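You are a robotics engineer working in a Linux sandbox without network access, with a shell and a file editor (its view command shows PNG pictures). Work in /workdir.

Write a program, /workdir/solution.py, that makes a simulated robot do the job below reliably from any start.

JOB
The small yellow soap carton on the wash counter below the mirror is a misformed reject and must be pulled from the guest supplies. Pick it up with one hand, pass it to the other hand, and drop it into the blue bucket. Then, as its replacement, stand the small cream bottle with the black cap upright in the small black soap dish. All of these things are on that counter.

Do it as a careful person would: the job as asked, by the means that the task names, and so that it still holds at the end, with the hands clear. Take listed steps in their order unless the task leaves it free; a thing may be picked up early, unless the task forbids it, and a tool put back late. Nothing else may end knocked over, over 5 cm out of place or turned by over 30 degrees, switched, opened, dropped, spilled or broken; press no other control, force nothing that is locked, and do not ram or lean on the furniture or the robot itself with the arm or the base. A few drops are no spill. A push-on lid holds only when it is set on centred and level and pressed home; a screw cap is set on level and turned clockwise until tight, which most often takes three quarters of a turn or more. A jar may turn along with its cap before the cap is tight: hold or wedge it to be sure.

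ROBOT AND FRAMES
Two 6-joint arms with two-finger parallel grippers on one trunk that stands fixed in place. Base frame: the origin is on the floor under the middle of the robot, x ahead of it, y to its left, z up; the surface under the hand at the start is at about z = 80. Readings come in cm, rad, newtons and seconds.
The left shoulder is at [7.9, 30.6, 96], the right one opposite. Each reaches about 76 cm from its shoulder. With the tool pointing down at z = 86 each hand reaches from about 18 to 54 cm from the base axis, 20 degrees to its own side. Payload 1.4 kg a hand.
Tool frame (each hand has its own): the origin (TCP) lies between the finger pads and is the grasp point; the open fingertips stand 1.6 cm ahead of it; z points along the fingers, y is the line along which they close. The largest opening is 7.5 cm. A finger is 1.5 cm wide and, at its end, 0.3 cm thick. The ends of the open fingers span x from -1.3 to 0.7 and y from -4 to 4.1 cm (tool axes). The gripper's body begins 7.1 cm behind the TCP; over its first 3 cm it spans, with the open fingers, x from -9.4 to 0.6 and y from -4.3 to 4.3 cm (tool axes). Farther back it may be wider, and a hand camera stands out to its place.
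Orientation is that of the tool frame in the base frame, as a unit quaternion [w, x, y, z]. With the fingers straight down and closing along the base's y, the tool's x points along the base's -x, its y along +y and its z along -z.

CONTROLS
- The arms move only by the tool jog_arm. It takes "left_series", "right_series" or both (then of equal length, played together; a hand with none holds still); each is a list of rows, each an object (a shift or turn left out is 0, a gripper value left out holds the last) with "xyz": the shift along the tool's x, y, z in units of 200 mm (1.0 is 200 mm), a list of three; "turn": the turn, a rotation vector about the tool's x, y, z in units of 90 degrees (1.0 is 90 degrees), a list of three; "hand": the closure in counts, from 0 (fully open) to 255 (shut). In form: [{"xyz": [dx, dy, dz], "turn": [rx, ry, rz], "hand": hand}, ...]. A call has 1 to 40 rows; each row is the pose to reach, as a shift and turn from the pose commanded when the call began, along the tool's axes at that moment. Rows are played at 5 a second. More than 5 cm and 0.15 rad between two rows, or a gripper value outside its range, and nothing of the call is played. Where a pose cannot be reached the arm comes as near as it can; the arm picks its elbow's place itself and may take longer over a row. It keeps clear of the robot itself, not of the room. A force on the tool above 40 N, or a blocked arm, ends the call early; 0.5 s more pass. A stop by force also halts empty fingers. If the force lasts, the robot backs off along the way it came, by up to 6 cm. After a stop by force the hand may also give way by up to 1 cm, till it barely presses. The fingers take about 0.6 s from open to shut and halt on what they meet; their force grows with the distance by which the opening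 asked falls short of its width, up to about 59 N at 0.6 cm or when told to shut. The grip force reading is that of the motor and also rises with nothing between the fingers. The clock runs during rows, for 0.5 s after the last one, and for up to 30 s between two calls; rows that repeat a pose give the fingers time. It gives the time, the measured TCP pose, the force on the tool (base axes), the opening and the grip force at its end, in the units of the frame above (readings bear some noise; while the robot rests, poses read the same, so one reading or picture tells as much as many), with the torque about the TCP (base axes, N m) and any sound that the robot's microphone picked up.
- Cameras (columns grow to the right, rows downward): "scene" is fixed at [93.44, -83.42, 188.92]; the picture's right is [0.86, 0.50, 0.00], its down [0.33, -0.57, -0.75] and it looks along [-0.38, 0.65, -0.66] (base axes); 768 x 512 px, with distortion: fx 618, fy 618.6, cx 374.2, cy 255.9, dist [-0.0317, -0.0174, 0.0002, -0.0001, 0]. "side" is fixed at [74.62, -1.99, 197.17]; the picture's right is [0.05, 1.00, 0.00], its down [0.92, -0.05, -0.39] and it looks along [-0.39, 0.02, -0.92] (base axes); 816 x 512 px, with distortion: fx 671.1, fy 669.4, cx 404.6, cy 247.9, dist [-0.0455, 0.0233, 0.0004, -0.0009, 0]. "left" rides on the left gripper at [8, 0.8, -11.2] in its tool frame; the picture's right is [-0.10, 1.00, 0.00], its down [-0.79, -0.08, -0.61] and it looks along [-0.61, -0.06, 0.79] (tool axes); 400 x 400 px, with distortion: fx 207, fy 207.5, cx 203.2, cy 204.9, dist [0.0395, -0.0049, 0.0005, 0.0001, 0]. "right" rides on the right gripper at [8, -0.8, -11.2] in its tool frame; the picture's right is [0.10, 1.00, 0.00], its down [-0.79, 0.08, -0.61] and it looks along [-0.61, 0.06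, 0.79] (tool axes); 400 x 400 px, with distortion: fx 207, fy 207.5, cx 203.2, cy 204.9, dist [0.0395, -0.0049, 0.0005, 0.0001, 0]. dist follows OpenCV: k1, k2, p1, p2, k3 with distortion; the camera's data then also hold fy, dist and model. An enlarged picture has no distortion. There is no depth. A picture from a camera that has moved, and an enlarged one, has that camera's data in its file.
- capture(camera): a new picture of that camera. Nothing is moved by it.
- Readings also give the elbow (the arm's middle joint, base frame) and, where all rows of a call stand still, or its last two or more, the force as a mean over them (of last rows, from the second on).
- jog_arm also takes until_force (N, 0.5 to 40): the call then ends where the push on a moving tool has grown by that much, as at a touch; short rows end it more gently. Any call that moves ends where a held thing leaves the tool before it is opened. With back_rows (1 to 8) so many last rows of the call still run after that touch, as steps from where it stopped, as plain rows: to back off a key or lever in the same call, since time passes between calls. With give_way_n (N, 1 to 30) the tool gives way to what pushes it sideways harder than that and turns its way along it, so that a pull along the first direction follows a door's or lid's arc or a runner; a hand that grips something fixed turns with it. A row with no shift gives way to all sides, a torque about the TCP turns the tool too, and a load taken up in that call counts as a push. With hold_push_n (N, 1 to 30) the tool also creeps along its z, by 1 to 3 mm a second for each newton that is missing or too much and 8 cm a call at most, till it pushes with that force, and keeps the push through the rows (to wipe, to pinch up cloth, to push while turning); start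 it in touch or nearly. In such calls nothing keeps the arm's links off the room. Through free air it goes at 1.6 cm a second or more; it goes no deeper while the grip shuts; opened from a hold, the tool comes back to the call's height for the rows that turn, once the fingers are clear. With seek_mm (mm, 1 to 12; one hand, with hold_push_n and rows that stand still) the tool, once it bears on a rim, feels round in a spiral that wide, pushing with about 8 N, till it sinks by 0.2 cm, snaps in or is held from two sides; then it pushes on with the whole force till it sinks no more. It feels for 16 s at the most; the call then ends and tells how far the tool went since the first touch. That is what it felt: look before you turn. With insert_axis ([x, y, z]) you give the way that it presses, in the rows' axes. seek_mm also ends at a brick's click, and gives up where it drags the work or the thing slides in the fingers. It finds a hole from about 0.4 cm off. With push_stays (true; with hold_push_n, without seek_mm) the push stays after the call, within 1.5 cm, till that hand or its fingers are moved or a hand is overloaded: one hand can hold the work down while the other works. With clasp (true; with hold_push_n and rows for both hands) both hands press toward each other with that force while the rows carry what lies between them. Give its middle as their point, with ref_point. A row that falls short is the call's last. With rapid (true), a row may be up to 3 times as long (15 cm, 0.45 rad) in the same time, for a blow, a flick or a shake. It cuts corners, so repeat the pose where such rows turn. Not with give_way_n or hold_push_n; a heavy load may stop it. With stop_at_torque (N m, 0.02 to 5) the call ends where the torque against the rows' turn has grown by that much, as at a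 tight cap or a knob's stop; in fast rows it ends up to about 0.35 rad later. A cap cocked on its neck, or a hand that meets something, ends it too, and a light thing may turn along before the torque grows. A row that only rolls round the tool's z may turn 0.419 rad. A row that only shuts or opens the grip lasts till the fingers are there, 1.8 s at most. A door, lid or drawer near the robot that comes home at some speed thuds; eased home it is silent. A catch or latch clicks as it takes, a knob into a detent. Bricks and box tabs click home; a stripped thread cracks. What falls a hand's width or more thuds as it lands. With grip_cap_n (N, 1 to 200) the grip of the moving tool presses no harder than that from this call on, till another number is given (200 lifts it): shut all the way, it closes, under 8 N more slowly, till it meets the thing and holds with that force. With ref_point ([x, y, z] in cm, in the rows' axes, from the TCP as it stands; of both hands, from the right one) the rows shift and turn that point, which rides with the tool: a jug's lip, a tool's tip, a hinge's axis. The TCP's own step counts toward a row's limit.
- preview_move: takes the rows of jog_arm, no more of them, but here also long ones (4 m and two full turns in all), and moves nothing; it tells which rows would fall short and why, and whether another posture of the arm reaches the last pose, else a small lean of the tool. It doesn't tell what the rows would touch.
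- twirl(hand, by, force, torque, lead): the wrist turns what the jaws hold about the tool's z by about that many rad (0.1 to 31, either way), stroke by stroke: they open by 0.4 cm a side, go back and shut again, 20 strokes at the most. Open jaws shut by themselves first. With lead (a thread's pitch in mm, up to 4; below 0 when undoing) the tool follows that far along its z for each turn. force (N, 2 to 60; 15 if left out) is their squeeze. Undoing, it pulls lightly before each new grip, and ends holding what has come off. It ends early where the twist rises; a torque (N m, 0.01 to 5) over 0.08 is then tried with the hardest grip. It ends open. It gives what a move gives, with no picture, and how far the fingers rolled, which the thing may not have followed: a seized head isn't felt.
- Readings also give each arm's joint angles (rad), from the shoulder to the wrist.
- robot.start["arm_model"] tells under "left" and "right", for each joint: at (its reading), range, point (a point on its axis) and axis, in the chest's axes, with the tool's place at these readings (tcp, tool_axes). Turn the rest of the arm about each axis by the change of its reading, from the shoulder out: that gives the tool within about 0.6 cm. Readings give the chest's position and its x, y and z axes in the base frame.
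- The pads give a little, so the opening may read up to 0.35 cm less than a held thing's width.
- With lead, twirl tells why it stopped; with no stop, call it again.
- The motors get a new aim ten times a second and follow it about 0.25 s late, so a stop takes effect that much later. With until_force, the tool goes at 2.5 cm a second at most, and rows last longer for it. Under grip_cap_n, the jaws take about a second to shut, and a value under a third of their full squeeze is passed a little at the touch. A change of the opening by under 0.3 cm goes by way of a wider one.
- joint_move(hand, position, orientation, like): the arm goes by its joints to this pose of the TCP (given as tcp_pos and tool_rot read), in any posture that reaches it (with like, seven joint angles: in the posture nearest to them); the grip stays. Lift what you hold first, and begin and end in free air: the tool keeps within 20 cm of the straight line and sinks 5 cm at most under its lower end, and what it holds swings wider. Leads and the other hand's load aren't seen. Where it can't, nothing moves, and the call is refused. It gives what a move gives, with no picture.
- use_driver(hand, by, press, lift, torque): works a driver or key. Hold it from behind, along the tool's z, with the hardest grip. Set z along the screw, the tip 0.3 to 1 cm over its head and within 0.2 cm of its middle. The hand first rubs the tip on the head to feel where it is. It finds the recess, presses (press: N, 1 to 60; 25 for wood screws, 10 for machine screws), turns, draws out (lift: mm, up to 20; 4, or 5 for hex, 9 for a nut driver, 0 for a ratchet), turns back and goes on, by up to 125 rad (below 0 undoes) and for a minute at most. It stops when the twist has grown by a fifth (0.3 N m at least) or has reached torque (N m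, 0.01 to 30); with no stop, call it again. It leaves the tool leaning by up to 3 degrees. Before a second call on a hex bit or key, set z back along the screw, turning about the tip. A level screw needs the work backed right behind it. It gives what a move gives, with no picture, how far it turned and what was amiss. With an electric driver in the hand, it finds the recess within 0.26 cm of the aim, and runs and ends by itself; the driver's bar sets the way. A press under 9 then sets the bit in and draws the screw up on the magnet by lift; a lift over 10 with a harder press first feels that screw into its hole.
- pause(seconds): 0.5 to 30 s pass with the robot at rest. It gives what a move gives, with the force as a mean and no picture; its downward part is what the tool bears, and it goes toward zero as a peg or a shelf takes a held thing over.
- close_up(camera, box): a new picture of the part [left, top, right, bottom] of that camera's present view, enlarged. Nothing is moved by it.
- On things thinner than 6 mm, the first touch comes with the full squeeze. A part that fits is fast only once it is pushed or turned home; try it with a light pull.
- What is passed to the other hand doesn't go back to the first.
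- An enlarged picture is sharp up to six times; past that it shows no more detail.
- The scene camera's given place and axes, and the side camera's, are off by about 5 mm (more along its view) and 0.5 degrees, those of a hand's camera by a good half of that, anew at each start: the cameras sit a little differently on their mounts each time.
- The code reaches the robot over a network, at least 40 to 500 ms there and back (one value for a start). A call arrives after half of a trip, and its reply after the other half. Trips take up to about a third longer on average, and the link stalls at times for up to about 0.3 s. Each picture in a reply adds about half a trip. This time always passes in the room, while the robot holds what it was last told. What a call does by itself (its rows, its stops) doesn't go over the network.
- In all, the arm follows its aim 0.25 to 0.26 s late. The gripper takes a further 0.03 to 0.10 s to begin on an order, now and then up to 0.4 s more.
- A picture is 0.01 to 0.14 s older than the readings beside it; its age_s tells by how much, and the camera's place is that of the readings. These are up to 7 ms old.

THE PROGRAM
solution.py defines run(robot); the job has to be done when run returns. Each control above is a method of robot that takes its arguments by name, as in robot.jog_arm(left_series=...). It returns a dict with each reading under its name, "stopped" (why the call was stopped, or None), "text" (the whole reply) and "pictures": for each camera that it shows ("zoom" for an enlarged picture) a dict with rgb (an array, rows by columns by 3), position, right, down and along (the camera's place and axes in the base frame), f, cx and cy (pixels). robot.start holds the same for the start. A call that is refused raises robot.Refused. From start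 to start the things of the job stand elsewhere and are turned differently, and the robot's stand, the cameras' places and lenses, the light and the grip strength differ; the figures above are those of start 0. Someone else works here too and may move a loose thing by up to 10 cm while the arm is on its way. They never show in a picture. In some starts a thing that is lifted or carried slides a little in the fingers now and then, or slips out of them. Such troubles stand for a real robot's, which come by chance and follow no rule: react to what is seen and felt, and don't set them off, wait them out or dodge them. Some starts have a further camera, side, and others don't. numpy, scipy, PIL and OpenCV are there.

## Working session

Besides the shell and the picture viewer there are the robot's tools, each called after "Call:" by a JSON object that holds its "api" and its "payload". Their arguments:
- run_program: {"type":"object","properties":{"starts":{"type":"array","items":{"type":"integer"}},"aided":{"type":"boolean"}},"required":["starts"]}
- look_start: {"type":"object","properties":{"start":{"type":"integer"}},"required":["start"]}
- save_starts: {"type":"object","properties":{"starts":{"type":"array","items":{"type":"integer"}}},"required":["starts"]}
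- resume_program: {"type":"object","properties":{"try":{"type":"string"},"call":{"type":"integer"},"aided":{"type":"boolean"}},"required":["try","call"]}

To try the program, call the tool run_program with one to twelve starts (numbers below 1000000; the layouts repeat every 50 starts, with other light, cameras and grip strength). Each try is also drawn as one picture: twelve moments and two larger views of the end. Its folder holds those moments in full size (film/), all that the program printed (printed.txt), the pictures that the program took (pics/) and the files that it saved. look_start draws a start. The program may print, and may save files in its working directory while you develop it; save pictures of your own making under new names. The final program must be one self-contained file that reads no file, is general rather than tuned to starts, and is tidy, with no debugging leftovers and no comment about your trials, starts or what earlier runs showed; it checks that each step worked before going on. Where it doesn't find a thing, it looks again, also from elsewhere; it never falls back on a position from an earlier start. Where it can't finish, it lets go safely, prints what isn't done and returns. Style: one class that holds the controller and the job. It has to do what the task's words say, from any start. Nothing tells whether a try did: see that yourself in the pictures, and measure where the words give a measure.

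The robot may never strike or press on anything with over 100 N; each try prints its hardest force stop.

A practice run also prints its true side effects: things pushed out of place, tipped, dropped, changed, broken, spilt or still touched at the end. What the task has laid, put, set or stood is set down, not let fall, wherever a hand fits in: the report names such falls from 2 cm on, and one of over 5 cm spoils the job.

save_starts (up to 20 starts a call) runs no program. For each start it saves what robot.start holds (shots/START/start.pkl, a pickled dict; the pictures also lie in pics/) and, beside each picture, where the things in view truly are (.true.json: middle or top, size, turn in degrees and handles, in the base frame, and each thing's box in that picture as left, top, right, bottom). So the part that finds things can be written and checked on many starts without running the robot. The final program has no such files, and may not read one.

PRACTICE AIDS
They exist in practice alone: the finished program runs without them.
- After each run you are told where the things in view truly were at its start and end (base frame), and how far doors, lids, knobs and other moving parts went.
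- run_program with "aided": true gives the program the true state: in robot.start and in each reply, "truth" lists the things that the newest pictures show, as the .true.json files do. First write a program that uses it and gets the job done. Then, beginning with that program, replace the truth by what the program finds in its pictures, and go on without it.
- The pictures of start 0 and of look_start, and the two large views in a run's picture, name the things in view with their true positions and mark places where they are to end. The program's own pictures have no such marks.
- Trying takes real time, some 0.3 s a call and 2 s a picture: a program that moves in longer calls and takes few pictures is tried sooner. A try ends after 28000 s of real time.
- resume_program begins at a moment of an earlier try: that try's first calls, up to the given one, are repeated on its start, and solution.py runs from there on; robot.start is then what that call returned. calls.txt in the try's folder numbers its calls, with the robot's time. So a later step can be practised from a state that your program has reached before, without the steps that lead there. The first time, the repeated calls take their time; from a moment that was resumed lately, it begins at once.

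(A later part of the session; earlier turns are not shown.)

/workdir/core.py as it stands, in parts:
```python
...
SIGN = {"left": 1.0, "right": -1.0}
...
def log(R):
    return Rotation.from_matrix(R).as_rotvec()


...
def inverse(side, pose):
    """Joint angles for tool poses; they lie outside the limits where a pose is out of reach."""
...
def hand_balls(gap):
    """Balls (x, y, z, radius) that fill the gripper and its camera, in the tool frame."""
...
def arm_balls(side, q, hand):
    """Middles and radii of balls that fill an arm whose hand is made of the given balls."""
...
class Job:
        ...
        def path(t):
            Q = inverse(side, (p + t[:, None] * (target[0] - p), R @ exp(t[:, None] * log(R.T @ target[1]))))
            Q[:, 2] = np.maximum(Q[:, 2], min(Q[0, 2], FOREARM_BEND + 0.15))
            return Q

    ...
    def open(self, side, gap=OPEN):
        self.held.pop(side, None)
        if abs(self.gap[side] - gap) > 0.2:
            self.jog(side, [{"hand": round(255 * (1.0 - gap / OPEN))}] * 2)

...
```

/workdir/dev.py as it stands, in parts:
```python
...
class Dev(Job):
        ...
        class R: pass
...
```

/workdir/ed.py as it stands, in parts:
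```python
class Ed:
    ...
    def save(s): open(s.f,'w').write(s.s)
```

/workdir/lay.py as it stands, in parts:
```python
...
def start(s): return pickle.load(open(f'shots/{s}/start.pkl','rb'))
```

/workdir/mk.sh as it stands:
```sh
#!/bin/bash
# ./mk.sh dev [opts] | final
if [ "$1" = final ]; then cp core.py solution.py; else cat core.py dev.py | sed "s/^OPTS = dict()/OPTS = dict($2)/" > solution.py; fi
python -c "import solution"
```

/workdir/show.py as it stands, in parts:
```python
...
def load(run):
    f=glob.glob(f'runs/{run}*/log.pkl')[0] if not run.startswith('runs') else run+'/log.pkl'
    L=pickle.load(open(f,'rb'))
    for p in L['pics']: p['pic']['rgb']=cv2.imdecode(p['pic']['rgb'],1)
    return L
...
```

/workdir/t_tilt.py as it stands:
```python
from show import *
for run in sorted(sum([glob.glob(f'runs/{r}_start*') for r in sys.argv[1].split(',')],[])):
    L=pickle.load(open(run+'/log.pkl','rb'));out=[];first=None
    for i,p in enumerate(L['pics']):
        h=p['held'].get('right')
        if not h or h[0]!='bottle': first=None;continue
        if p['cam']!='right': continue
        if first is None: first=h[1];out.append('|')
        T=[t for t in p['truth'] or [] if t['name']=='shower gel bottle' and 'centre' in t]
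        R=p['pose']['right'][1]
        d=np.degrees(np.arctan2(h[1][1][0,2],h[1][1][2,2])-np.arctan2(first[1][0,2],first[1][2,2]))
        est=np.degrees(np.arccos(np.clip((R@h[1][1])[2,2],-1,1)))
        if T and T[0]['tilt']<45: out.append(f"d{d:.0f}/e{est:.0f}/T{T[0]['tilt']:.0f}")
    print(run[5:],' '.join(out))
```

Call:
{"api": "run_program", "payload": {"starts": [52,64,65,57,61,50,69,56], "aided": true}}

```text
start 52: the program ran to its end; ended at 179 s after 83 calls; force stops 0; side effects: none; picture: runs/019_start52/film.png
truly, at the start (base frame, cm): soap box middle [49.0, 2.3, 80.8], turned -174.0 degrees; bucket middle [56.9, 21.8, 93.2], turned 97.0 degrees; shower gel bottle middle [58.5, -0.4, 84.5], turned 68.0 degrees; soap dish top [61.4, -30.5, 80.5], turned -3.0 degrees; soap dish middle [61.4, -30.5, 80.8], turned -3.0 degrees; towel ring middle [36.0, -40.0, 67.0], turned to 0.0 degrees (shut 0.0, open 100.0); bottle cap middle [58.5, -0.4, 88.6], turned 68.0 degrees; squeegee middle [75.3, 56.8, 81.2], turned 90.0 degrees; bucket handle middle [70.1, 23.3, 103.8], turned to 93.0 degrees (shut 93.0, open -93.0); top drawer middle [63.2, 50.2, 58.0], slid to 0.0 (shut 0.0, open 38.0); cleaning cloth middle [83.6, -34.5, 81.8], its own corners [[82.1, -26.4, 80.7], [83.5, -38.7, 81.4], [83.6, -33.8, 83.1], [83.0, -29.6, 80.9]], 35% lying open
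truly, at the end (base frame, cm): soap box middle [63.0, 23.8, 81.2], turned -173.0 degrees; bucket middle [56.9, 21.8, 93.2], turned 97.0 degrees; shower gel bottle middle [61.5, -31.1, 85.0], turned 58.0 degrees; soap dish top [61.4, -30.5, 80.5], turned -3.0 degrees; bottle cap middle [61.5, -31.1, 89.1], turned 58.0 degrees; soap dish middle [61.4, -30.5, 80.8], turned -3.0 degrees; towel ring middle [36.0, -40.0, 67.0], turned to 0.0 degrees (shut 0.0, open 100.0)
truly, parts that move: towel ring turns from 0 (shut) to 100 (open) degrees: 0 at the start, 0 to 0 on the way, 0 at the end; bucket handle turns from 93 (shut) to -93 (open) degrees: 93 at the start, 93 to 93 on the way, 93 at the end; top drawer slides from 0 (shut) to 380 (open) mm: 0 at the start, 0 to 0 on the way, 0 at the end; right cupboard door turns from 0 (shut) to 100 (open) degrees: 0 at the start, 0 to 0 on the way, 0 at the end
END 178.8 passed True discarded True placed True pics 46

start 64: the program ran to its end; ended at 202 s after 98 calls; force stops 0; side effects: none; picture: runs/019_start64/film.png
truly, at the start (base frame, cm): soap box middle [44.9, -14.8, 80.8], turned -96.0 degrees; bucket middle [55.6, 16.5, 93.2], turned 86.0 degrees; shower gel bottle middle [58.8, -13.2, 84.5], turned -15.0 degrees; soap dish top [54.2, -29.1, 80.5], turned 87.0 degrees; soap dish middle [54.2, -29.1, 80.8], turned 87.0 degrees; bottle cap middle [58.8, -13.2, 88.6], turned -15.0 degrees; towel ring middle [36.0, -45.0, 67.0], turned to 0.0 degrees (shut 0.0, open 100.0); bucket handle middle [68.8, 15.6, 103.8], turned to 93.0 degrees (shut 93.0, open -93.0)
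truly, at the end (base frame, cm): soap box middle [50.7, 20.5, 82.5], turned -39.0 degrees; bucket middle [55.6, 16.5, 93.2], turned 86.0 degrees; shower gel bottle middle [54.0, -28.9, 85.0], turned -15.0 degrees; soap dish top [54.2, -29.1, 80.5], turned 87.0 degrees; bottle cap middle [54.0, -28.9, 89.1], turned -15.0 degrees; soap dish middle [54.2, -29.1, 80.8], turned 87.0 degrees; towel ring middle [36.0, -45.0, 67.0], turned to 0.0 degrees (shut 0.0, open 100.0)
truly, parts that move: towel ring turns from 0 (shut) to 100 (open) degrees: 0 at the start, 0 to 0 on the way, 0 at the end; bucket handle turns from 93 (shut) to -93 (open) degrees: 93 at the start, 93 to 93 on the way, 93 at the end; right cupboard door turns from 0 (shut) to 100 (open) degrees: 0 at the start, 0 to 0 on the way, 0 at the end
Setback: the left arm was stopped: stopped in row 23 (left hand): the arm was blocked (hand on the other arm); the commanded pose is now the measured one
END 202.0 passed True discarded True placed True pics 50

start 65: the program ran to its end; ended at 213 s after 113 calls; force stops 0; side effects: none; picture: runs/019_start65/film.png
truly, at the start (base frame, cm): soap box middle [46.2, -21.8, 80.8], turned 4.0 degrees; bucket middle [58.4, 12.8, 93.2], turned -89.0 degrees; shower gel bottle middle [66.4, -5.9, 84.5], turned 140.0 degrees; soap dish top [64.3, -19.8, 80.5], turned 34.0 degrees; bucket handle middle [45.1, 12.7, 103.8], turned to 93.0 degrees (shut 93.0, open -93.0); soap dish middle [64.3, -19.8, 80.8], turned 34.0 degrees; towel ring middle [36.0, -50.0, 67.0], turned to 0.0 degrees (shut 0.0, open 100.0); bottle cap middle [66.4, -5.9, 88.6], turned 140.0 degrees
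truly, at the end (base frame, cm): soap box middle [64.9, 11.4, 82.5], turned -20.0 degrees; bucket middle [58.4, 12.8, 93.2], turned -90.0 degrees; shower gel bottle middle [64.0, -20.0, 85.0], turned 144.0 degrees; soap dish top [64.3, -19.8, 80.5], turned 34.0 degrees; bucket handle middle [45.1, 12.7, 103.8], turned to 93.0 degrees (shut 93.0, open -93.0); bottle cap middle [64.0, -20.0, 89.1], turned 144.0 degrees; soap dish middle [64.3, -19.8, 80.8], turned 34.0 degrees; towel ring middle [36.0, -50.0, 67.0], turned to 0.0 degrees (shut 0.0, open 100.0)
truly, parts that move: bucket handle turns from 93 (shut) to -93 (open) degrees: 93 at the start, 93 to 93 on the way, 93 at the end; towel ring turns from 0 (shut) to 100 (open) degrees: 0 at the start, 0 to 0 on the way, 0 at the end; right cupboard door turns from 0 (shut) to 100 (open) degrees: 0 at the start, 0 to 0 on the way, 0 at the end; basin stopper slides from 0 (shut) to 13 (open) mm: 13 at the start, 13 to 13 on the way, 13 at the end
Setback: the carton slipped out of the right hand
END 213.1 passed True discarded True placed True pics 59

start 57: the program ran to its end; ended at 207 s after 89 calls; force stops 0; side effects: none; picture: runs/019_start57/film.png
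truly, at the start (base frame, cm): soap box middle [43.1, 1.7, 80.8], turned -106.0 degrees; bucket middle [53.2, 21.8, 93.2], turned -86.0 degrees; shower gel bottle middle [61.3, -8.6, 84.5], turned -23.0 degrees; soap dish top [48.0, -26.2, 80.5], turned -108.0 degrees; soap dish middle [48.0, -26.2, 80.8], turned -108.0 degrees; bucket handle middle [40.0, 20.9, 103.8], turned to 93.0 degrees (shut 93.0, open -93.0); towel ring middle [31.0, -40.0, 67.0], turned to 0.0 degrees (shut 0.0, open 100.0); bottle cap middle [61.3, -8.6, 88.6], turned -23.0 degrees; squeegee middle [70.3, 56.8, 81.2], turned 90.0 degrees; top drawer middle [58.2, 50.2, 58.0], slid to 0.0 (shut 0.0, open 38.0); cleaning cloth middle [78.6, -34.5, 81.8], its own corners [[77.1, -26.4, 80.7], [78.5, -38.7, 81.4], [78.6, -33.8, 83.1], [78.0, -29.6, 80.9]], 35% lying open; round tray middle [79.2, -34.5, 81.5], turned -90.0 degrees; sponge middle [79.0, 49.0, 81.6]
truly, at the end (base frame, cm): soap box middle [46.8, 21.3, 81.2], turned -11.0 degrees; bucket middle [53.2, 21.8, 93.2], turned -86.0 degrees; shower gel bottle middle [48.6, -26.0, 85.0], turned -23.0 degrees; soap dish top [48.0, -26.2, 80.5], turned -108.0 degrees; bottle cap middle [48.6, -26.0, 89.1], turned -23.0 degrees; bucket handle middle [39.9, 20.9, 103.8], turned to 93.0 degrees (shut 93.0, open -93.0); soap dish middle [48.0, -26.2, 80.8], turned -108.0 degrees; towel ring middle [31.0, -40.0, 67.0], turned to 0.0 degrees (shut 0.0, open 100.0)
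truly, parts that move: bucket handle turns from 93 (shut) to -93 (open) degrees: 93 at the start, 93 to 93 on the way, 93 at the end; towel ring turns from 0 (shut) to 100 (open) degrees: 0 at the start, 0 to 0 on the way, 0 at the end; top drawer slides from 0 (shut) to 380 (open) mm: 0 at the start, 0 to 0 on the way, 0 at the end; right cupboard door turns from 0 (shut) to 100 (open) degrees: 0 at the start, 0 to 0 on the way, 0 at the end; basin stopper slides from 0 (shut) to 13 (open) mm: 13 at the start, 13 to 13 on the way, 13 at the end
END 206.6 passed True discarded True placed True pics 48

start 61: the program ran to its end; ended at 210 s after 92 calls; force stops 0; side effects: none; picture: runs/019_start61/film.png
truly, at the start (base frame, cm): soap box middle [50.3, -12.9, 80.8], turned 159.0 degrees; bucket middle [55.4, 13.2, 93.2], turned 107.0 degrees; shower gel bottle middle [63.8, -7.7, 84.5], turned 177.0 degrees; soap dish top [62.4, -18.2, 80.5], turned -156.0 degrees; soap dish middle [62.4, -18.2, 80.8], turned -156.0 degrees; towel ring middle [36.0, -50.0, 67.0], turned to 0.0 degrees (shut 0.0, open 100.0); bottle cap middle [63.8, -7.7, 88.6], turned 177.0 degrees; bucket handle middle [68.1, 17.1, 103.8], turned to 93.0 degrees (shut 93.0, open -93.0)
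truly, at the end (base frame, cm): soap box middle [48.2, 15.5, 83.4], turned -88.0 degrees; bucket middle [55.4, 13.2, 93.2], turned 107.0 degrees; shower gel bottle middle [62.6, -18.5, 85.0], turned 177.0 degrees; soap dish top [62.4, -18.2, 80.5], turned -156.0 degrees; bottle cap middle [62.6, -18.5, 89.1], turned 177.0 degrees; soap dish middle [62.4, -18.2, 80.8], turned -156.0 degrees; towel ring middle [36.0, -50.0, 67.0], turned to 0.0 degrees (shut 0.0, open 100.0)
truly, parts that move: towel ring turns from 0 (shut) to 100 (open) degrees: 0 at the start, 0 to 0 on the way, 0 at the end; bucket handle turns from 93 (shut) to -93 (open) degrees: 93 at the start, 93 to 93 on the way, 93 at the end; right cupboard door turns from 0 (shut) to 100 (open) degrees: 0 at the start, 0 to 0 on the way, 0 at the end; basin stopper slides from 0 (shut) to 13 (open) mm: 13 at the start, 13 to 13 on the way, 13 at the end
END 209.7 passed True discarded True placed True pics 47

start 50: the program ran to its end; ended at 160 s after 85 calls; force stops 0; side effects: none; picture: runs/019_start50/film.png
truly, at the start (base frame, cm): soap box middle [46.9, -5.3, 80.8], turned -72.0 degrees; bucket middle [49.9, 17.9, 93.2], turned -179.0 degrees; shower gel bottle middle [53.0, -12.6, 84.5], turned -174.0 degrees; soap dish top [47.6, -28.8, 80.5], turned 114.0 degrees; soap dish middle [47.6, -28.8, 80.8], turned 114.0 degrees; bucket handle middle [49.6, 31.2, 103.8], turned to 93.0 degrees (shut 93.0, open -93.0); bottle cap middle [53.0, -12.6, 88.6], turned -174.0 degrees; towel ring middle [31.0, -45.0, 67.0], turned to 0.0 degrees (shut 0.0, open 100.0); squeegee middle [70.3, 51.8, 81.2], turned 90.0 degrees; top drawer middle [58.2, 45.2, 58.0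], slid to 0.0 (shut 0.0, open 38.0); cleaning cloth middle [78.6, -39.5, 81.8], its own corners [[77.1, -31.4, 80.7], [78.5, -43.7, 81.4], [78.6, -38.8, 83.1], [78.0, -34.6, 80.9]], 35% lying open; round tray middle [79.2, -39.5, 81.5], turned -90.0 degrees; sponge middle [79.0, 44.0, 81.6]
truly, at the end (base frame, cm): soap box middle [44.4, 15.4, 81.2], turned 3.0 degrees; bucket middle [49.9, 17.9, 93.2], turned -179.0 degrees; shower gel bottle middle [47.6, -28.8, 85.0], turned -176.0 degrees; soap dish top [47.6, -28.8, 80.5], turned 114.0 degrees; bottle cap middle [47.6, -28.8, 89.1], turned -176.0 degrees; bucket handle middle [49.6, 31.2, 103.8], turned to 93.0 degrees (shut 93.0, open -93.0); soap dish middle [47.6, -28.8, 80.8], turned 114.0 degrees; towel ring middle [31.0, -45.0, 67.0], turned to 0.0 degrees (shut 0.0, open 100.0)
truly, parts that move: bucket handle turns from 93 (shut) to -93 (open) degrees: 93 at the start, 93 to 93 on the way, 93 at the end; towel ring turns from 0 (shut) to 100 (open) degrees: 0 at the start, 0 to 0 on the way, 0 at the end; top drawer slides from 0 (shut) to 380 (open) mm: 0 at the start, 0 to 0 on the way, 0 at the end; right cupboard door turns from 0 (shut) to 100 (open) degrees: 0 at the start, 0 to 0 on the way, 0 at the end
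END 160.2 passed True discarded True placed True pics 47

start 69: the program ran to its end; ended at 186 s after 88 calls; force stops 0; side effects: none; picture: runs/019_start69/film.png
truly, at the start (base frame, cm): soap box middle [63.1, -8.2, 80.8], turned 125.0 degrees; bucket middle [59.8, 28.6, 93.2], turned 0.0 degrees; shower gel bottle middle [63.7, 6.7, 84.5], turned 176.0 degrees; soap dish top [45.6, -21.0, 80.5], turned -8.0 degrees; soap dish middle [45.6, -21.0, 80.8], turned -8.0 degrees; towel ring middle [36.0, -40.0, 67.0], turned to 0.0 degrees (shut 0.0, open 100.0); bucket handle middle [59.7, 15.3, 103.8], turned to 93.0 degrees (shut 93.0, open -93.0); bottle cap middle [63.7, 6.7, 88.6], turned 176.0 degrees; cleaning cloth middle [83.6, -34.5, 81.8], its own corners [[82.1, -26.4, 80.7], [83.5, -38.7, 81.4], [83.6, -33.8, 83.1], [83.0, -29.6, 80.9]], 35% lying open
truly, at the end (base frame, cm): soap box middle [59.2, 28.9, 82.5], turned 179.0 degrees; bucket middle [59.8, 28.6, 93.2], turned 0.0 degrees; shower gel bottle middle [46.2, -20.8, 85.0], turned 176.0 degrees; soap dish top [45.6, -21.0, 80.5], turned -8.0 degrees; bottle cap middle [46.2, -20.8, 89.1], turned 176.0 degrees; soap dish middle [45.6, -21.0, 80.8], turned -8.0 degrees; towel ring middle [36.0, -40.0, 67.0], turned to 0.0 degrees (shut 0.0, open 100.0); bucket handle middle [59.7, 15.3, 103.8], turned to 93.0 degrees (shut 93.0, open -93.0)
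truly, parts that move: towel ring turns from 0 (shut) to 100 (open) degrees: 0 at the start, 0 to 0 on the way, 0 at the end; bucket handle turns from 93 (shut) to -93 (open) degrees: 93 at the start, 93 to 93 on the way, 93 at the end; basin stopper slides from 0 (shut) to 13 (open) mm: 13 at the start, 13 to 13 on the way, 13 at the end
END 185.5 passed True discarded True placed True pics 49

start 56: the program ran to its end; ended at 177 s after 89 calls; force stops 0; side effects: none; picture: runs/019_start56/film.png
truly, at the start (base frame, cm): soap box middle [50.9, -1.5, 80.8], turned 40.0 degrees; bucket middle [51.7, 22.1, 93.2], turned 88.0 degrees; shower gel bottle middle [61.1, 2.5, 84.5], turned 17.0 degrees; soap dish top [56.9, -35.0, 80.5], turned -123.0 degrees; soap dish middle [56.9, -35.0, 80.8], turned -123.0 degrees; towel ring middle [36.0, -45.0, 67.0], turned to 0.0 degrees (shut 0.0, open 100.0); bucket handle middle [64.9, 21.6, 103.8], turned to 93.0 degrees (shut 93.0, open -93.0); squeegee middle [75.3, 51.8, 81.2], turned 90.0 degrees; bottle cap middle [61.1, 2.5, 88.6], turned 17.0 degrees; top drawer middle [63.2, 45.2, 58.0], slid to 0.0 (shut 0.0, open 38.0)
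truly, at the end (base frame, cm): soap box middle [46.2, 25.8, 82.5], turned 141.0 degrees; bucket middle [51.6, 22.1, 93.2], turned 88.0 degrees; shower gel bottle middle [56.6, -35.6, 85.0], turned 10.0 degrees; soap dish top [56.9, -35.0, 80.5], turned -123.0 degrees; bottle cap middle [56.6, -35.6, 89.1], turned 10.0 degrees; soap dish middle [56.9, -35.0, 80.8], turned -123.0 degrees; towel ring middle [36.0, -45.0, 67.0], turned to 0.0 degrees (shut 0.0, open 100.0)
truly, parts that move: towel ring turns from 0 (shut) to 100 (open) degrees: 0 at the start, 0 to 0 on the way, 0 at the end; bucket handle turns from 93 (shut) to -93 (open) degrees: 93 at the start, 93 to 93 on the way, 93 at the end; top drawer slides from 0 (shut) to 380 (open) mm: 0 at the start, 0 to 0 on the way, 0 at the end; right cupboard door turns from 0 (shut) to 100 (open) degrees: 0 at the start, 0 to 0 on the way, 0 at the end; basin stopper slides from 0 (shut) to 13 (open) mm: 13 at the start, 13 to 13 on the way, 13 at the end
END 177.4 passed True discarded True placed True pics 47
```

```bash
cd /workdir; python t_tilt.py 019; grep -B12 -A14 '!!' runs/019_start64/trace.txt | sed -E "s/array\(//g; s/ +/ /g" | cut -c1-170
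```

```text
019_start50 | d0/e1/T2 d0/e0/T0 d0/e1/T0 d0/e1/T0 d0/e0/T0 d0/e0/T0
019_start52 | d0/e2/T2 d0/e0/T1 d0/e1/T2 d0/e1/T2 d0/e0/T2 d0/e0/T2
019_start56 | d0/e1/T1 d0/e0/T1 d0/e0/T0 d0/e0/T0 d0/e0/T1 d0/e0/T1
019_start57 | d0/e2/T1 d0/e0/T1 d0/e0/T2 d0/e0/T2 d0/e1/T3 d0/e1/T3
019_start61 | d0/e2/T2 d0/e1/T0 d0/e1/T0 d0/e1/T1 d0/e1/T1
019_start64 | d0/e1/T1 d0/e0/T0 d0/e0/T0 d0/e0/T0 d0/e0/T1 d0/e0/T1
019_start65 | d0/e2/T2 d0/e0/T0 d0/e0/T0 d0/e0/T0 d0/e0/T0 d0/e0/T0
019_start69 | d0/e2/T2 d0/e1/T1 d0/e1/T2 d0/e1/T2 d0/e0/T2 d0/e0/T2
 35.6 grip [-0.81 -0.03 1.73] [ 1. -146. 1.] true [-0.51 0.11 1.49] tilt 1
 35.6 hand_over
 35.6 travel right ([ 47.79, -17.34, 90.04]), 'z', [ 0.02, 0.72, -0.69]))
 41.5 inspect right
 41.5 fit #16 right carton 0.74 [ 47.79 -15.39 89.6 ] err [0.19 0.41 0.1 ] swing [-0.5 -0.4 -0.1]
 41.5 fit #16 right carton 0.74 [ 47.8 -15.36 89.59] err [0.2 0.44 0.09] swing [-0.4 -0.3 -0.1]
 41.5 grip [-0.87 -0.02 1.84] [ 0. -145. 1.] true [-0.53 0.17 1.6 ] tilt 11
 41.5 open left 4.6
 43.1 gap {'left': 4.59, 'right': 4.15}
 43.1 travel left ([42.41, -9.72, 90.73]), 'z', [ 0.69, -0.71, -0.14]))
 65.5 reply stopped in row 23 (left hand): the arm was blocked (hand on the other arm); the commanded pose is now the measured one None 4.59 4.15
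 65.5 move left at [ 40.02 -11.54 100.95] off [-2.39 -1.82 10.22] 19.4 F [-1.4 2. 4. ]
 65.5 !! the left arm was stopped: stopped in row 23 (left hand): the arm was blocked (hand on the other arm); the commanded pose is now the measured one
 65.5 hand_over
 65.5 travel right ([ 47.09, -12.93, 90.03]), 'z', [ 0.02, 0.75, -0.66]))
 79.1 reply None None 4.59 4.15
 81.0 reply None None 4.59 4.15
 81.0 move right at [ 47.6 -13.19 90.27] off [ 0.51 -0.26 0.24] 1.5 F [-2.1 -1.1 0.3]
 81.0 inspect right
 81.0 fit #17 right carton 0.78 [ 47.78 -11.19 89.53] err [0.08 0.71 0.43] swing [-11. 1. 1.1]
 81.0 fit #17 right carton 0.43 [ 47.82 -11.43 89.66] err [0.12 0.47 0.56] swing [-2.7 0.5 0.3]
 81.0 grip [-0.38 0.02 2.11] [ -1. -134. 0.] true [ 0.01 -0.04 1.74] tilt 6
 81.0 open left 4.6
 81.0 gap {'left': 4.59, 'right': 4.15}
 81.0 travel left ([40.93, -7.18, 90.09]), 'z', [ 0.91, -0.39, -0.12]))
 87.7 reply None None 4.59 4.15
 87.7 fit #18 left carton 0.01 [ 46.46 -10.59 88.89] err [-0.34 0.91 -0.01] swing [-0.4 -0.4 -0. ]
```

View /workdir/runs/019_start64/film.png

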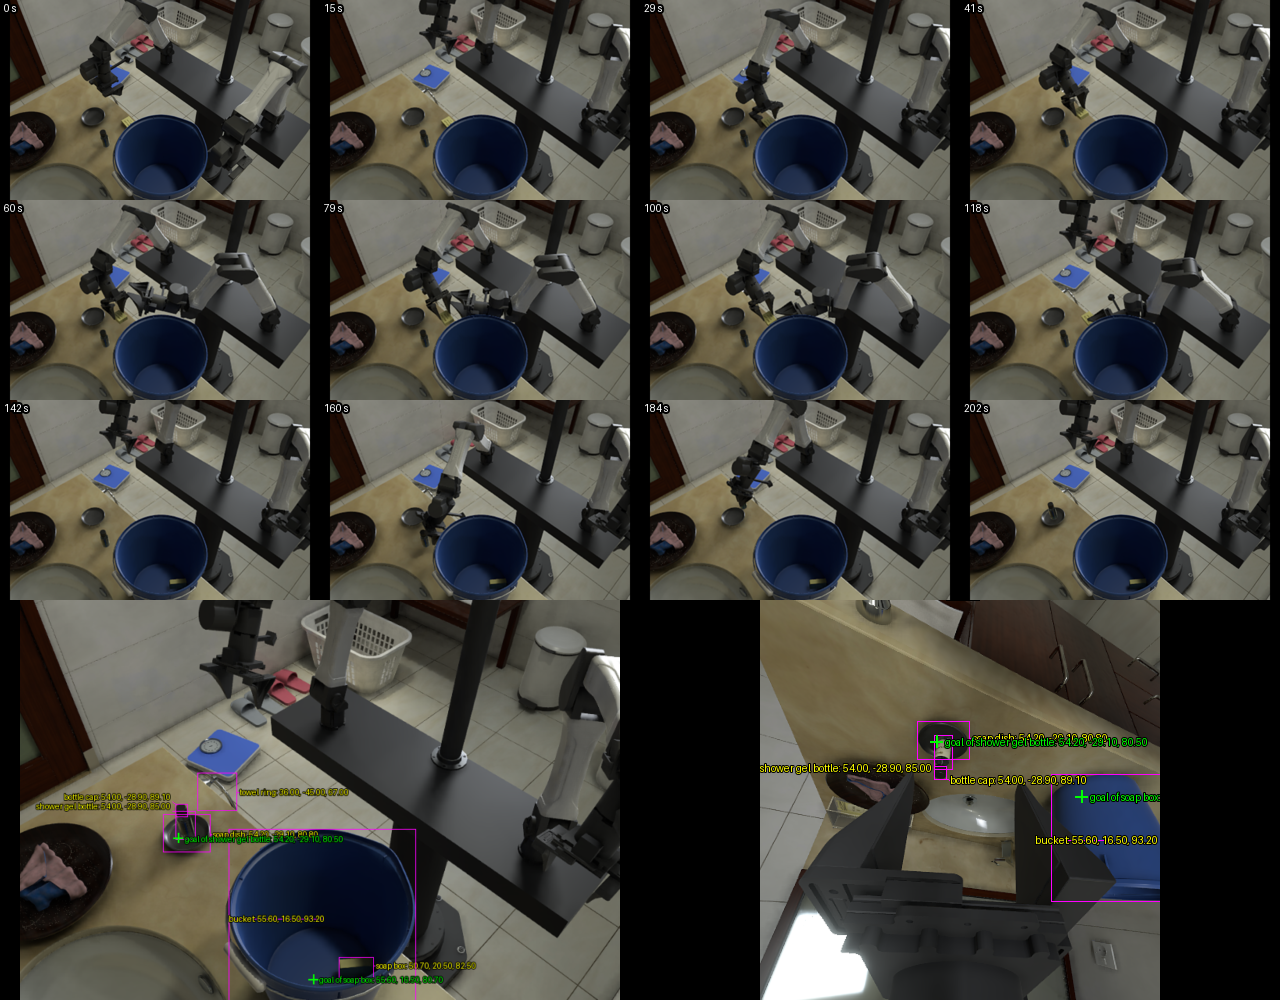

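```bash
cd /workdir; ls runs/019_start64 runs/019_start64/film; awk 'NR>=28 && NR<=42' runs/019_start64/calls.txt | cut -c1-220; grep -c "reply None None" runs/01[1-9]_start*/trace.txt | grep -v ":0"; grep -h -B1 "reply None None" runs/01[1-9]_start*/trace.txt | cut -c1-100 | head -20
```

```text
runs/019_start64:
calls.txt
film
film.png
log.pkl
pics
printed.txt
solution.py
trace.txt

runs/019_start64/film:
00_0s.png
01_15s.png
02_29s.png
03_41s.png
04_60s.png
05_79s.png
06_100s.png
07_118s.png
08_142s.png
09_160s.png
10_184s.png
11_202s.png
28 59.8 s jog_arm
29 65.5 s jog_arm
30 67.7 s pause
31 79.1 s jog_arm
32 81.0 s jog_arm
33 81.1 s close_up
34 87.7 s jog_arm
35 87.8 s close_up
36 91.7 s jog_arm
37 93.5 s jog_arm
38 93.7 s close_up
39 95.7 s jog_arm
40 95.8 s close_up
41 97.8 s jog_arm
42 97.9 s close_up
runs/019_start64/trace.txt:34
  65.5 travel right (array([ 47.09, -12.93,  90.03]), 'z', array([ 0.02,  0.75, -0.66]))
  79.1   reply None None 4.59 4.15
  81.0   reply None None 4.59 4.15
--
  81.0 travel left (array([40.93, -7.18, 90.09]), 'z', array([ 0.91, -0.39, -0.12]))
  87.7   reply None None 4.59 4.15
--
  87.7 close_in left carton (array([ 45.14, -11.59,  92.42]), 'z', array([0.05, 0.08, 1.  ])) (array
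  91.7   reply None None 4.59 4.15
  91.7   move left at [38.52 -7.36 92.97] off [ 0.27  0.08 -0.17] 0.4 F [ 2.  -1.5 -2. ]
  93.5   reply None None 4.59 4.15
--
  93.5   fit #19 left carton 0.90 [ 44.74 -11.93  92.55] err [-1.96 -0.43  3.75] swing [-1.3 -0.   0
  95.7   reply None None 4.59 4.15
--
  95.7   fit #20 left carton 0.86 [ 44.38 -11.95  92.39] err [-2.32 -0.45  3.59] swing [ 0.4 -0.3 -0
  97.8   reply None None 4.59 4.15
--
  97.8   fit #21 left carton 0.84 [ 44.37 -11.96  92.35] err [-2.33 -0.56  3.55] swing [-0.   0.1 -0
 100.1   reply None None 4.59 4.15
```

```bash
cd /workdir; sed -n 24,28p runs/019_start64/calls.txt; cat > solution.py <<'EOF'
def run(robot):
    print(robot.start["text"][:1500])
    print([k for k in robot.start])
    r = robot.pause(seconds=0.5)
    print(r["text"][:1200])
EOF
```

```text
24 41.5 s jog_arm
25 41.6 s close_up
26 43.1 s jog_arm
27 53.1 s jog_arm
28 59.8 s jog_arm
```

Call:
{"api": "resume_program", "payload": {"try": "019_start64", "call": 28}}

```text
start 64: the program ran to its end; ended at 61 s after 1 calls; force stops 0; side effects: soap box is still touched; picture: runs/020_start64/film.png
truly, at the start (base frame, cm): soap box middle [44.9, -14.8, 80.8], turned -96.0 degrees; bucket middle [55.6, 16.5, 93.2], turned 86.0 degrees; shower gel bottle middle [58.8, -13.2, 84.5], turned -15.0 degrees; soap dish top [54.2, -29.1, 80.5], turned 87.0 degrees; soap dish middle [54.2, -29.1, 80.8], turned 87.0 degrees; bottle cap middle [58.8, -13.2, 88.6], turned -15.0 degrees; towel ring middle [36.0, -45.0, 67.0], turned to 0.0 degrees (shut 0.0, open 100.0); bucket handle middle [68.8, 15.6, 103.8], turned to 93.0 degrees (shut 93.0, open -93.0)
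truly, at the end (base frame, cm): soap box middle [48.3, -16.1, 87.3], turned -92.0 degrees; bucket middle [55.6, 16.5, 93.2], turned 86.0 degrees; shower gel bottle middle [58.8, -13.2, 84.5], turned -15.0 degrees; soap dish top [54.2, -29.1, 80.5], turned 87.0 degrees; bottle cap middle [58.8, -13.2, 88.6], turned -15.0 degrees; soap dish middle [54.2, -29.1, 80.8], turned 87.0 degrees; towel ring middle [36.0, -45.0, 67.0], turned to 0.0 degrees (shut 0.0, open 100.0); bucket handle middle [68.8, 15.6, 103.8], turned to 93.0 degrees (shut 93.0, open -93.0); cleaning cloth middle [83.6, -39.5, 81.8], its own corners [[82.1, -31.4, 80.7], [83.5, -43.7, 81.4], [83.6, -38.8, 83.1], [83.0, -34.6, 80.9]], 35% lying open; round tray middle [84.2, -39.5, 81.5], turned -90.0 degrees
truly, parts that move: towel ring turns from 0 (shut) to 100 (open) degrees: 0 at the start, 0 to 0 on the way, 0 at the end; bucket handle turns from 93 (shut) to -93 (open) degrees: 93 at the start, 93 to 93 on the way, 93 at the end; right cupboard door turns from 0 (shut) to 100 (open) degrees: 0 at the start, 0 to 0 on the way, 0 at the end
time_s: 59.8
left_tcp_pos: [39.92, -12.7, 103.33]
left_tool_rot: [-0.292, 0.159, -0.59, 0.736]
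left_wrist_force: [-3.3, -6.3, 12.1]
left_moment: [-0.32, -0.15, -0.1]
left_gripper_width: 4.5
left_finger_force: 0.1
left_joint angles: [0.775, 0.586, 0.0, 2.159, -1.431, 1.421, 1.496]
left_elbow: [17.91, 18.41, 117.99]
right_tcp_pos: [48.36, -17.61, 88.2]
right_tool_rot: [0.265, -0.655, 0.663, 0.249]
right_wrist_force: [-0.5, 6.1, -7.5]
right_moment: [-0.84, -0.06, -0.34]
right_gripper_width: 4.15
right_finger_force: 21.3
right_joint angles: [0.103, 0.604, 0.0, 1.485, 0.923, 0.836, -1.405]
right_elbow: [22.9, -28.2, 117.7]
left joints allow a turn about the tool's z of: [3.491, -0.524]
chest position: [0.0, 0.01, 95.99]
chest axes: [[1.0, 0.0, 0.0], [0.0, 1.0, 0.0], [0.0, 0.0, 1.0]]
['stopped', 'text', 'time_s', 'left_tcp_pos', 'left_tool_rot', 'left_wrist_force', 'left_moment', 'left_gripper_width', 'left_finger_force', 'left_joint angles', 'left_elbow', 'right_tcp_pos', 'right_tool_rot', 'right_wrist_force', 'right_moment', 'right_gripper_width', 'right_finger_force', 'right_joint angles', 'right_elbow', "left joints allow a turn about the tool's z of", 'chest position', 'chest axes', 'pictures', 'arm_model']
time_s: 60.9
left_tcp_pos: [39.93, -12.69, 103.31]
left_tool_rot: [-0.292, 0.159, -0.59, 0.736]
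left_wrist_force: [-3.2, -6.6, 10.9]
left_mean force: [-3.52, -7.11, 12.18]
left_moment: [-0.34, -0.16, -0.09]
left_gripper_width: 4.5
left_finger_force: 0.1
left_joint angles: [0.773, 0.586, 0.0, 2.159, -1.431, 1.421, 1.496]
left_elbow: [17.91, 18.41, 117.99]
right_tcp_pos: [48.37, -17.61, 88.19]
right_tool_rot: [0.265, -0.655, 0.663, 0.249]
right_wrist_force: [0.4, 5.8, -7.2]
right_mean force: [0.69, 5.17, -7.53]
right_moment: [-0.85, -0.08, -0.36]
right_gripper_width: 4.15
right_finger_force: 21.2
right_joint angles: [0.103, 0.606, 0.0, 1.487, 0.923, 0.836, -1.405]
right_elbow: [22.9, -28.2, 117.7]
chest position: [0.0, 0.01, 95.99]
chest axes: [[1.0, 0.0, 0.0], [0.0, 1.0, 0.0], [0.0, 0.0, 1.0]]
```

Call:
{"api": "resume_program", "payload": {"try": "019_start64", "call": 31}}

```text
start 64: the program ran to its end; ended at 80 s after 1 calls; force stops 0; side effects: soap box is still touched; picture: runs/021_start64/film.png
truly, at the start (base frame, cm): soap box middle [44.9, -14.8, 80.8], turned -96.0 degrees; bucket middle [55.6, 16.5, 93.2], turned 86.0 degrees; shower gel bottle middle [58.8, -13.2, 84.5], turned -15.0 degrees; soap dish top [54.2, -29.1, 80.5], turned 87.0 degrees; soap dish middle [54.2, -29.1, 80.8], turned 87.0 degrees; bottle cap middle [58.8, -13.2, 88.6], turned -15.0 degrees; towel ring middle [36.0, -45.0, 67.0], turned to 0.0 degrees (shut 0.0, open 100.0); bucket handle middle [68.8, 15.6, 103.8], turned to 93.0 degrees (shut 93.0, open -93.0)
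truly, at the end (base frame, cm): soap box middle [47.9, -11.9, 90.2], turned -102.0 degrees; bucket middle [55.6, 16.5, 93.2], turned 86.0 degrees; shower gel bottle middle [58.8, -13.2, 84.5], turned -15.0 degrees; soap dish top [54.2, -29.1, 80.5], turned 87.0 degrees; bottle cap middle [58.8, -13.2, 88.6], turned -15.0 degrees; soap dish middle [54.2, -29.1, 80.8], turned 87.0 degrees; bucket handle middle [68.8, 15.6, 103.8], turned to 93.0 degrees (shut 93.0, open -93.0); towel ring middle [36.0, -45.0, 67.0], turned to 0.0 degrees (shut 0.0, open 100.0)
truly, parts that move: towel ring turns from 0 (shut) to 100 (open) degrees: 0 at the start, 0 to 0 on the way, 0 at the end; bucket handle turns from 93 (shut) to -93 (open) degrees: 93 at the start, 93 to 93 on the way, 93 at the end
time_s: 79.1
left_tcp_pos: [40.09, -11.57, 100.74]
left_tool_rot: [-0.282, 0.176, -0.622, 0.708]
left_wrist_force: [-1.3, 3.0, 0.7]
left_moment: [-0.05, 0.04, -0.01]
left_gripper_width: 4.59
left_finger_force: 0.1
left_joint angles: [0.754, 0.574, 0.0, 2.215, -1.382, 1.412, 1.494]
left_elbow: [17.91, 18.81, 118.19]
right_tcp_pos: [47.75, -13.22, 91.0]
right_tool_rot: [0.282, -0.572, 0.706, 0.308]
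right_wrist_force: [-3.3, -1.0, 0.4]
right_moment: [0.13, 0.08, 0.05]
right_gripper_width: 4.15
right_finger_force: 21.3
right_joint angles: [0.164, 0.56, 0.0, 1.494, 0.831, 0.738, -1.082]
right_elbow: [21.8, -27.4, 118.4]
right joints allow a turn about the tool's z of: [3.316, -0.873]
chest position: [0.0, 0.01, 95.99]
chest axes: [[1.0, 0.0, 0.0], [0.0, 1.0, 0.0], [0.0, 0.0, 1.0]]
stops so far: 1
['stopped', 'text', 'time_s', 'left_tcp_pos', 'left_tool_rot', 'left_wrist_force', 'left_moment', 'left_gripper_width', 'left_finger_force', 'left_joint angles', 'left_elbow', 'right_tcp_pos', 'right_tool_rot', 'right_wrist_force', 'right_moment', 'right_gripper_width', 'right_finger_force', 'right_joint angles', 'right_elbow', "right joints allow a turn about the tool's z of", 'chest position', 'chest axes', 'stops so far', 'pictures', 'arm_model']
time_s: 80.2
left_tcp_pos: [40.09, -11.57, 100.73]
left_tool_rot: [-0.282, 0.176, -0.622, 0.708]
left_wrist_force: [-1.3, 2.6, -0.3]
left_mean force: [-1.55, 2.2, 0.89]
left_moment: [-0.04, 0.05, 0.02]
left_gripper_width: 4.59
left_finger_force: 0.1
left_joint angles: [0.754, 0.574, 0.0, 2.215, -1.382, 1.412, 1.494]
left_elbow: [17.91, 18.81, 118.19]
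right_tcp_pos: [47.75, -13.22, 91.0]
right_tool_rot: [0.282, -0.572, 0.706, 0.308]
right_wrist_force: [-2.2, -1.3, 0.8]
right_mean force: [-1.96, -1.92, 0.38]
right_moment: [0.15, 0.09, 0.03]
right_gripper_width: 4.15
right_finger_force: 21.2
right_joint angles: [0.164, 0.56, 0.0, 1.494, 0.831, 0.738, -1.082]
right_elbow: [21.8, -27.4, 118.4]
chest position: [0.0, 0.01, 95.99]
chest axes: [[1.0, 0.0, 0.0], [0.0, 1.0, 0.0], [0.0, 0.0, 1.0]]
stops so far: 1
```

```bash
cd /workdir; ./mk.sh final; cat > /tmp/c.py <<'EOF'
import sys; sys.path.insert(0,'/workdir')
from core import *
np.set_printoptions(precision=1,suppress=True)
def P(p,q): w,x,y,z=q; return np.array(p),Rotation.from_quat([x,y,z,w]).as_matrix()
L=P([39.92,-12.7,103.33],[-0.292,0.159,-0.59,0.736]);R=P([48.36,-17.61,88.2],[0.265,-0.655,0.663,0.249])
for off in ([0,0,0],[2.3,0.5,-3.6]):
    a=arm_balls('left',inverse('left',L),hand_balls(4.6));b=arm_balls('right',inverse('right',R),hand_balls(4.15))
    A=a[0]+off
    d=np.linalg.norm(A[:,None]-b[0],axis=-1)-a[1][:,None]-b[1]
    i,k=np.unravel_index(d.argmin(),d.shape);print(off,d.min().round(1),'left local',(a[0][i]-L[0])@L[1],'right local',(b[0][k]-R[0])@R[1],b[0][k])
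print(L[1],R[1])
EOF
python /tmp/c.py; python - <<'EOF'
from PIL import Image
im=Image.open('/workdir/runs/019_start64/film/04_60s.png');print(im.size)
import numpy as np
a=np.array(im.convert('RGB').crop((170,60,560,340)).resize((1170,840),Image.LANCZOS)).astype(float)
Image.fromarray((255*(a/255)**0.55).astype('uint8')).save('/workdir/v/m1.png')
EOF
```

```text
[0, 0, 0] 3.1 left local [-0.5  2.5  1.3] right local [-8.2  3.5 -5.6] [ 44.7 -15.3  97.8]
[2.3, 0.5, -3.6] 0.3 left local [0.3 2.5 1.3] right local [-8.2  3.5 -5.6] [ 44.7 -15.3  97.8]
[[-0.8  0.2  0.6]
 [-0.6 -0.1 -0.8]
 [-0.1 -1.   0.3]] [[-0.  -1.   0. ]
 [-0.7  0.   0.7]
 [-0.7 -0.  -0.7]]
(640, 400)
```

View /workdir/v/m1.png

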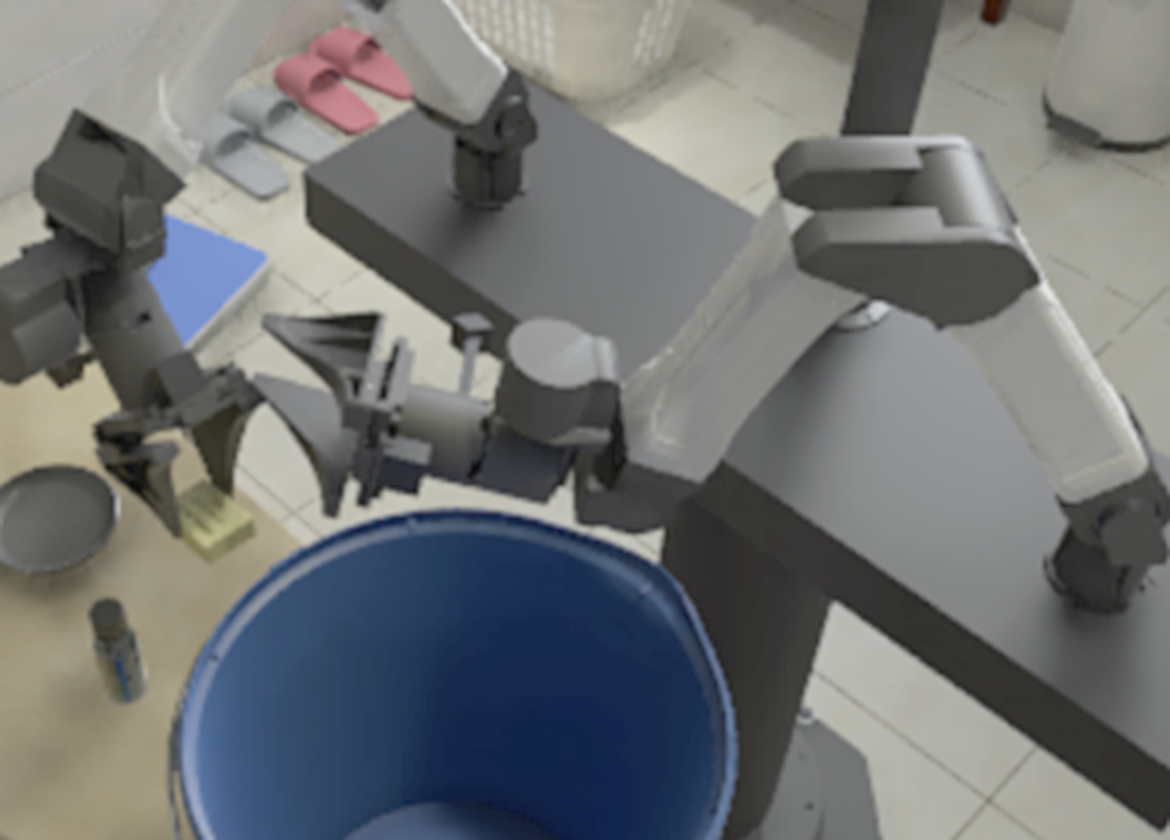

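```bash
cd /workdir; cat > t_err.py <<'EOF'
from show import *
np.set_printoptions(precision=1,suppress=True)
for run in sorted(sum([glob.glob(f'runs/{r}_start*') for r in sys.argv[1].split(',')],[])):
    L=pickle.load(open(run+'/log.pkl','rb'));o={}
    for f in L['fits']:
        p=L['pics'][f['index']]
        T=[t for t in p['truth'] or [] if t['name']=='soap box' and 'centre' in t]
        if f['name']=='carton' and T and f['score']>.55 and p['held'] and p['cam'] in SIGN: o[p['cam'],tuple(p['held'])]=np.array(T[0]['centre'])-f['pose'][0]
    a,b=o.get(('left',('right',))),o.get(('right',('right',)))
    if a is not None and b is not None: print(run[5:],'true-read: left',a,'right',b,'rel',a-b,'%.1f'%np.linalg.norm(a-b))
EOF
python t_err.py 011,012,013,015,019
```

```text
011_start1 true-read: left [-0.3  1.  -0.8] right [ 0.2  0.  -0.5] rel [-0.5  1.  -0.3] 1.1
011_start10 true-read: left [-1.2  0.5  0.7] right [ 0.  -0.4 -0.4] rel [-1.3  1.   1.1] 1.9
011_start11 true-read: left [-0.1  0.5 -0.7] right [-0.3 -0.2  0.1] rel [ 0.2  0.6 -0.8] 1.0
011_start12 true-read: left [-0.2 -0.1 -1.5] right [ 0.1  0.5 -0.3] rel [-0.2 -0.6 -1.2] 1.3
011_start13 true-read: left [-0.9 -0.   0. ] right [ 0.1 -0.4  0.5] rel [-1.1  0.4 -0.5] 1.2
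011_start2 true-read: left [-1.3  0.3  0.7] right [ 0.4 -0.1 -0.6] rel [-1.7  0.5  1.3] 2.2
012_start15 true-read: left [-0.9 -0.2  0.2] right [ 0.2 -0.1 -0.1] rel [-1.1 -0.2  0.2] 1.2
012_start16 true-read: left [-0.9  0.5  0.4] right [ 0.4  0.3 -0.5] rel [-1.3  0.1  0.9] 1.6
012_start17 true-read: left [-0.4  0.5  0.3] right [-0.4 -0.7  0.8] rel [ 0.   1.2 -0.5] 1.3
012_start18 true-read: left [ 1.4  0.8 -2.3] right [ 0.1 -0.2 -0.5] rel [ 1.2  1.  -1.9] 2.5
012_start19 true-read: left [ 0.6  0.7 -1.5] right [-0.  -0.1 -0.8] rel [ 0.7  0.8 -0.7] 1.2
013_start0 true-read: left [-0.9  1.6 -0. ] right [-0.8 -0.7  0.7] rel [-0.1  2.4 -0.7] 2.5
013_start14 true-read: left [ 1.7  0.5 -3. ] right [-0.1 -0.2 -0.3] rel [ 1.8  0.7 -2.7] 3.3
013_start16 true-read: left [-0.3  0.6  0.9] right [ 0.3  0.2 -0.5] rel [-0.5  0.4  1.4] 1.6
013_start18 true-read: left [ 1.   0.6 -2.3] right [ 0.1 -0.2 -0.2] rel [ 0.9  0.8 -2.1] 2.4
013_start3 true-read: left [-1.6  0.3  1.3] right [ 0.3 -0.2 -0.1] rel [-1.9  0.5  1.4] 2.4
013_start7 true-read: left [ 0.5  0.3 -1.9] right [-0.2 -0.6 -0.7] rel [ 0.7  0.8 -1.1] 1.5
015_start0 true-read: left [-1.   0.2  0. ] right [-0.4 -0.2  0.5] rel [-0.7  0.4 -0.5] 0.9
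015_start11 true-read: left [-0.6  0.5 -0.6] right [-0.3 -0.   0.1] rel [-0.3  0.5 -0.7] 0.9
015_start14 true-read: left [ 1.8 -0.2 -3.2] right [-0.1  0.1 -0.4] rel [ 1.9 -0.2 -2.9] 3.5
015_start15 true-read: left [-0.6 -0.3  0.3] right [ 0.2  0.3 -0.2] rel [-0.9 -0.6  0.4] 1.1
015_start2 true-read: left [-1.   0.3  0.6] right [ 0.4 -0.2 -0.8] rel [-1.3  0.5  1.4] 2.0
015_start7 true-read: left [ 0.9  0.3 -1.6] right [-0.1 -0.5 -1.1] rel [ 1.   0.8 -0.5] 1.4
019_start50 true-read: left [-0.5  0.6  0.2] right [-0.9 -0.2  0.6] rel [ 0.4  0.8 -0.4] 1.0
019_start52 true-read: left [-1.1  0.6  0.6] right [ 0.1 -0.4 -0.4] rel [-1.2  1.   1. ] 1.8
019_start56 true-read: left [ 0.4  0.4 -1.9] right [-0.1  0.2 -0.2] rel [ 0.5  0.2 -1.7] 1.8
019_start57 true-read: left [ 1.   0.3 -1.9] right [-0.  -0.3 -1. ] rel [ 1.   0.6 -0.9] 1.5
019_start61 true-read: left [-0.8 -0.  -0.8] right [ 0.4  0.1 -0.4] rel [-1.1 -0.2 -0.4] 1.2
019_start64 true-read: left [ 2.   0.2 -3.1] right [-0.  -0.5 -0.1] rel [ 2.   0.7 -3. ] 3.7
019_start65 true-read: left [-0.7 -0.1  0.5] right [-0.2  0.2  0.1] rel [-0.5 -0.3  0.4] 0.7
019_start69 true-read: left [ 0.8  0.8 -1.2] right [-0.1 -0.1 -0.6] rel [ 0.9  0.9 -0.6] 1.4
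```

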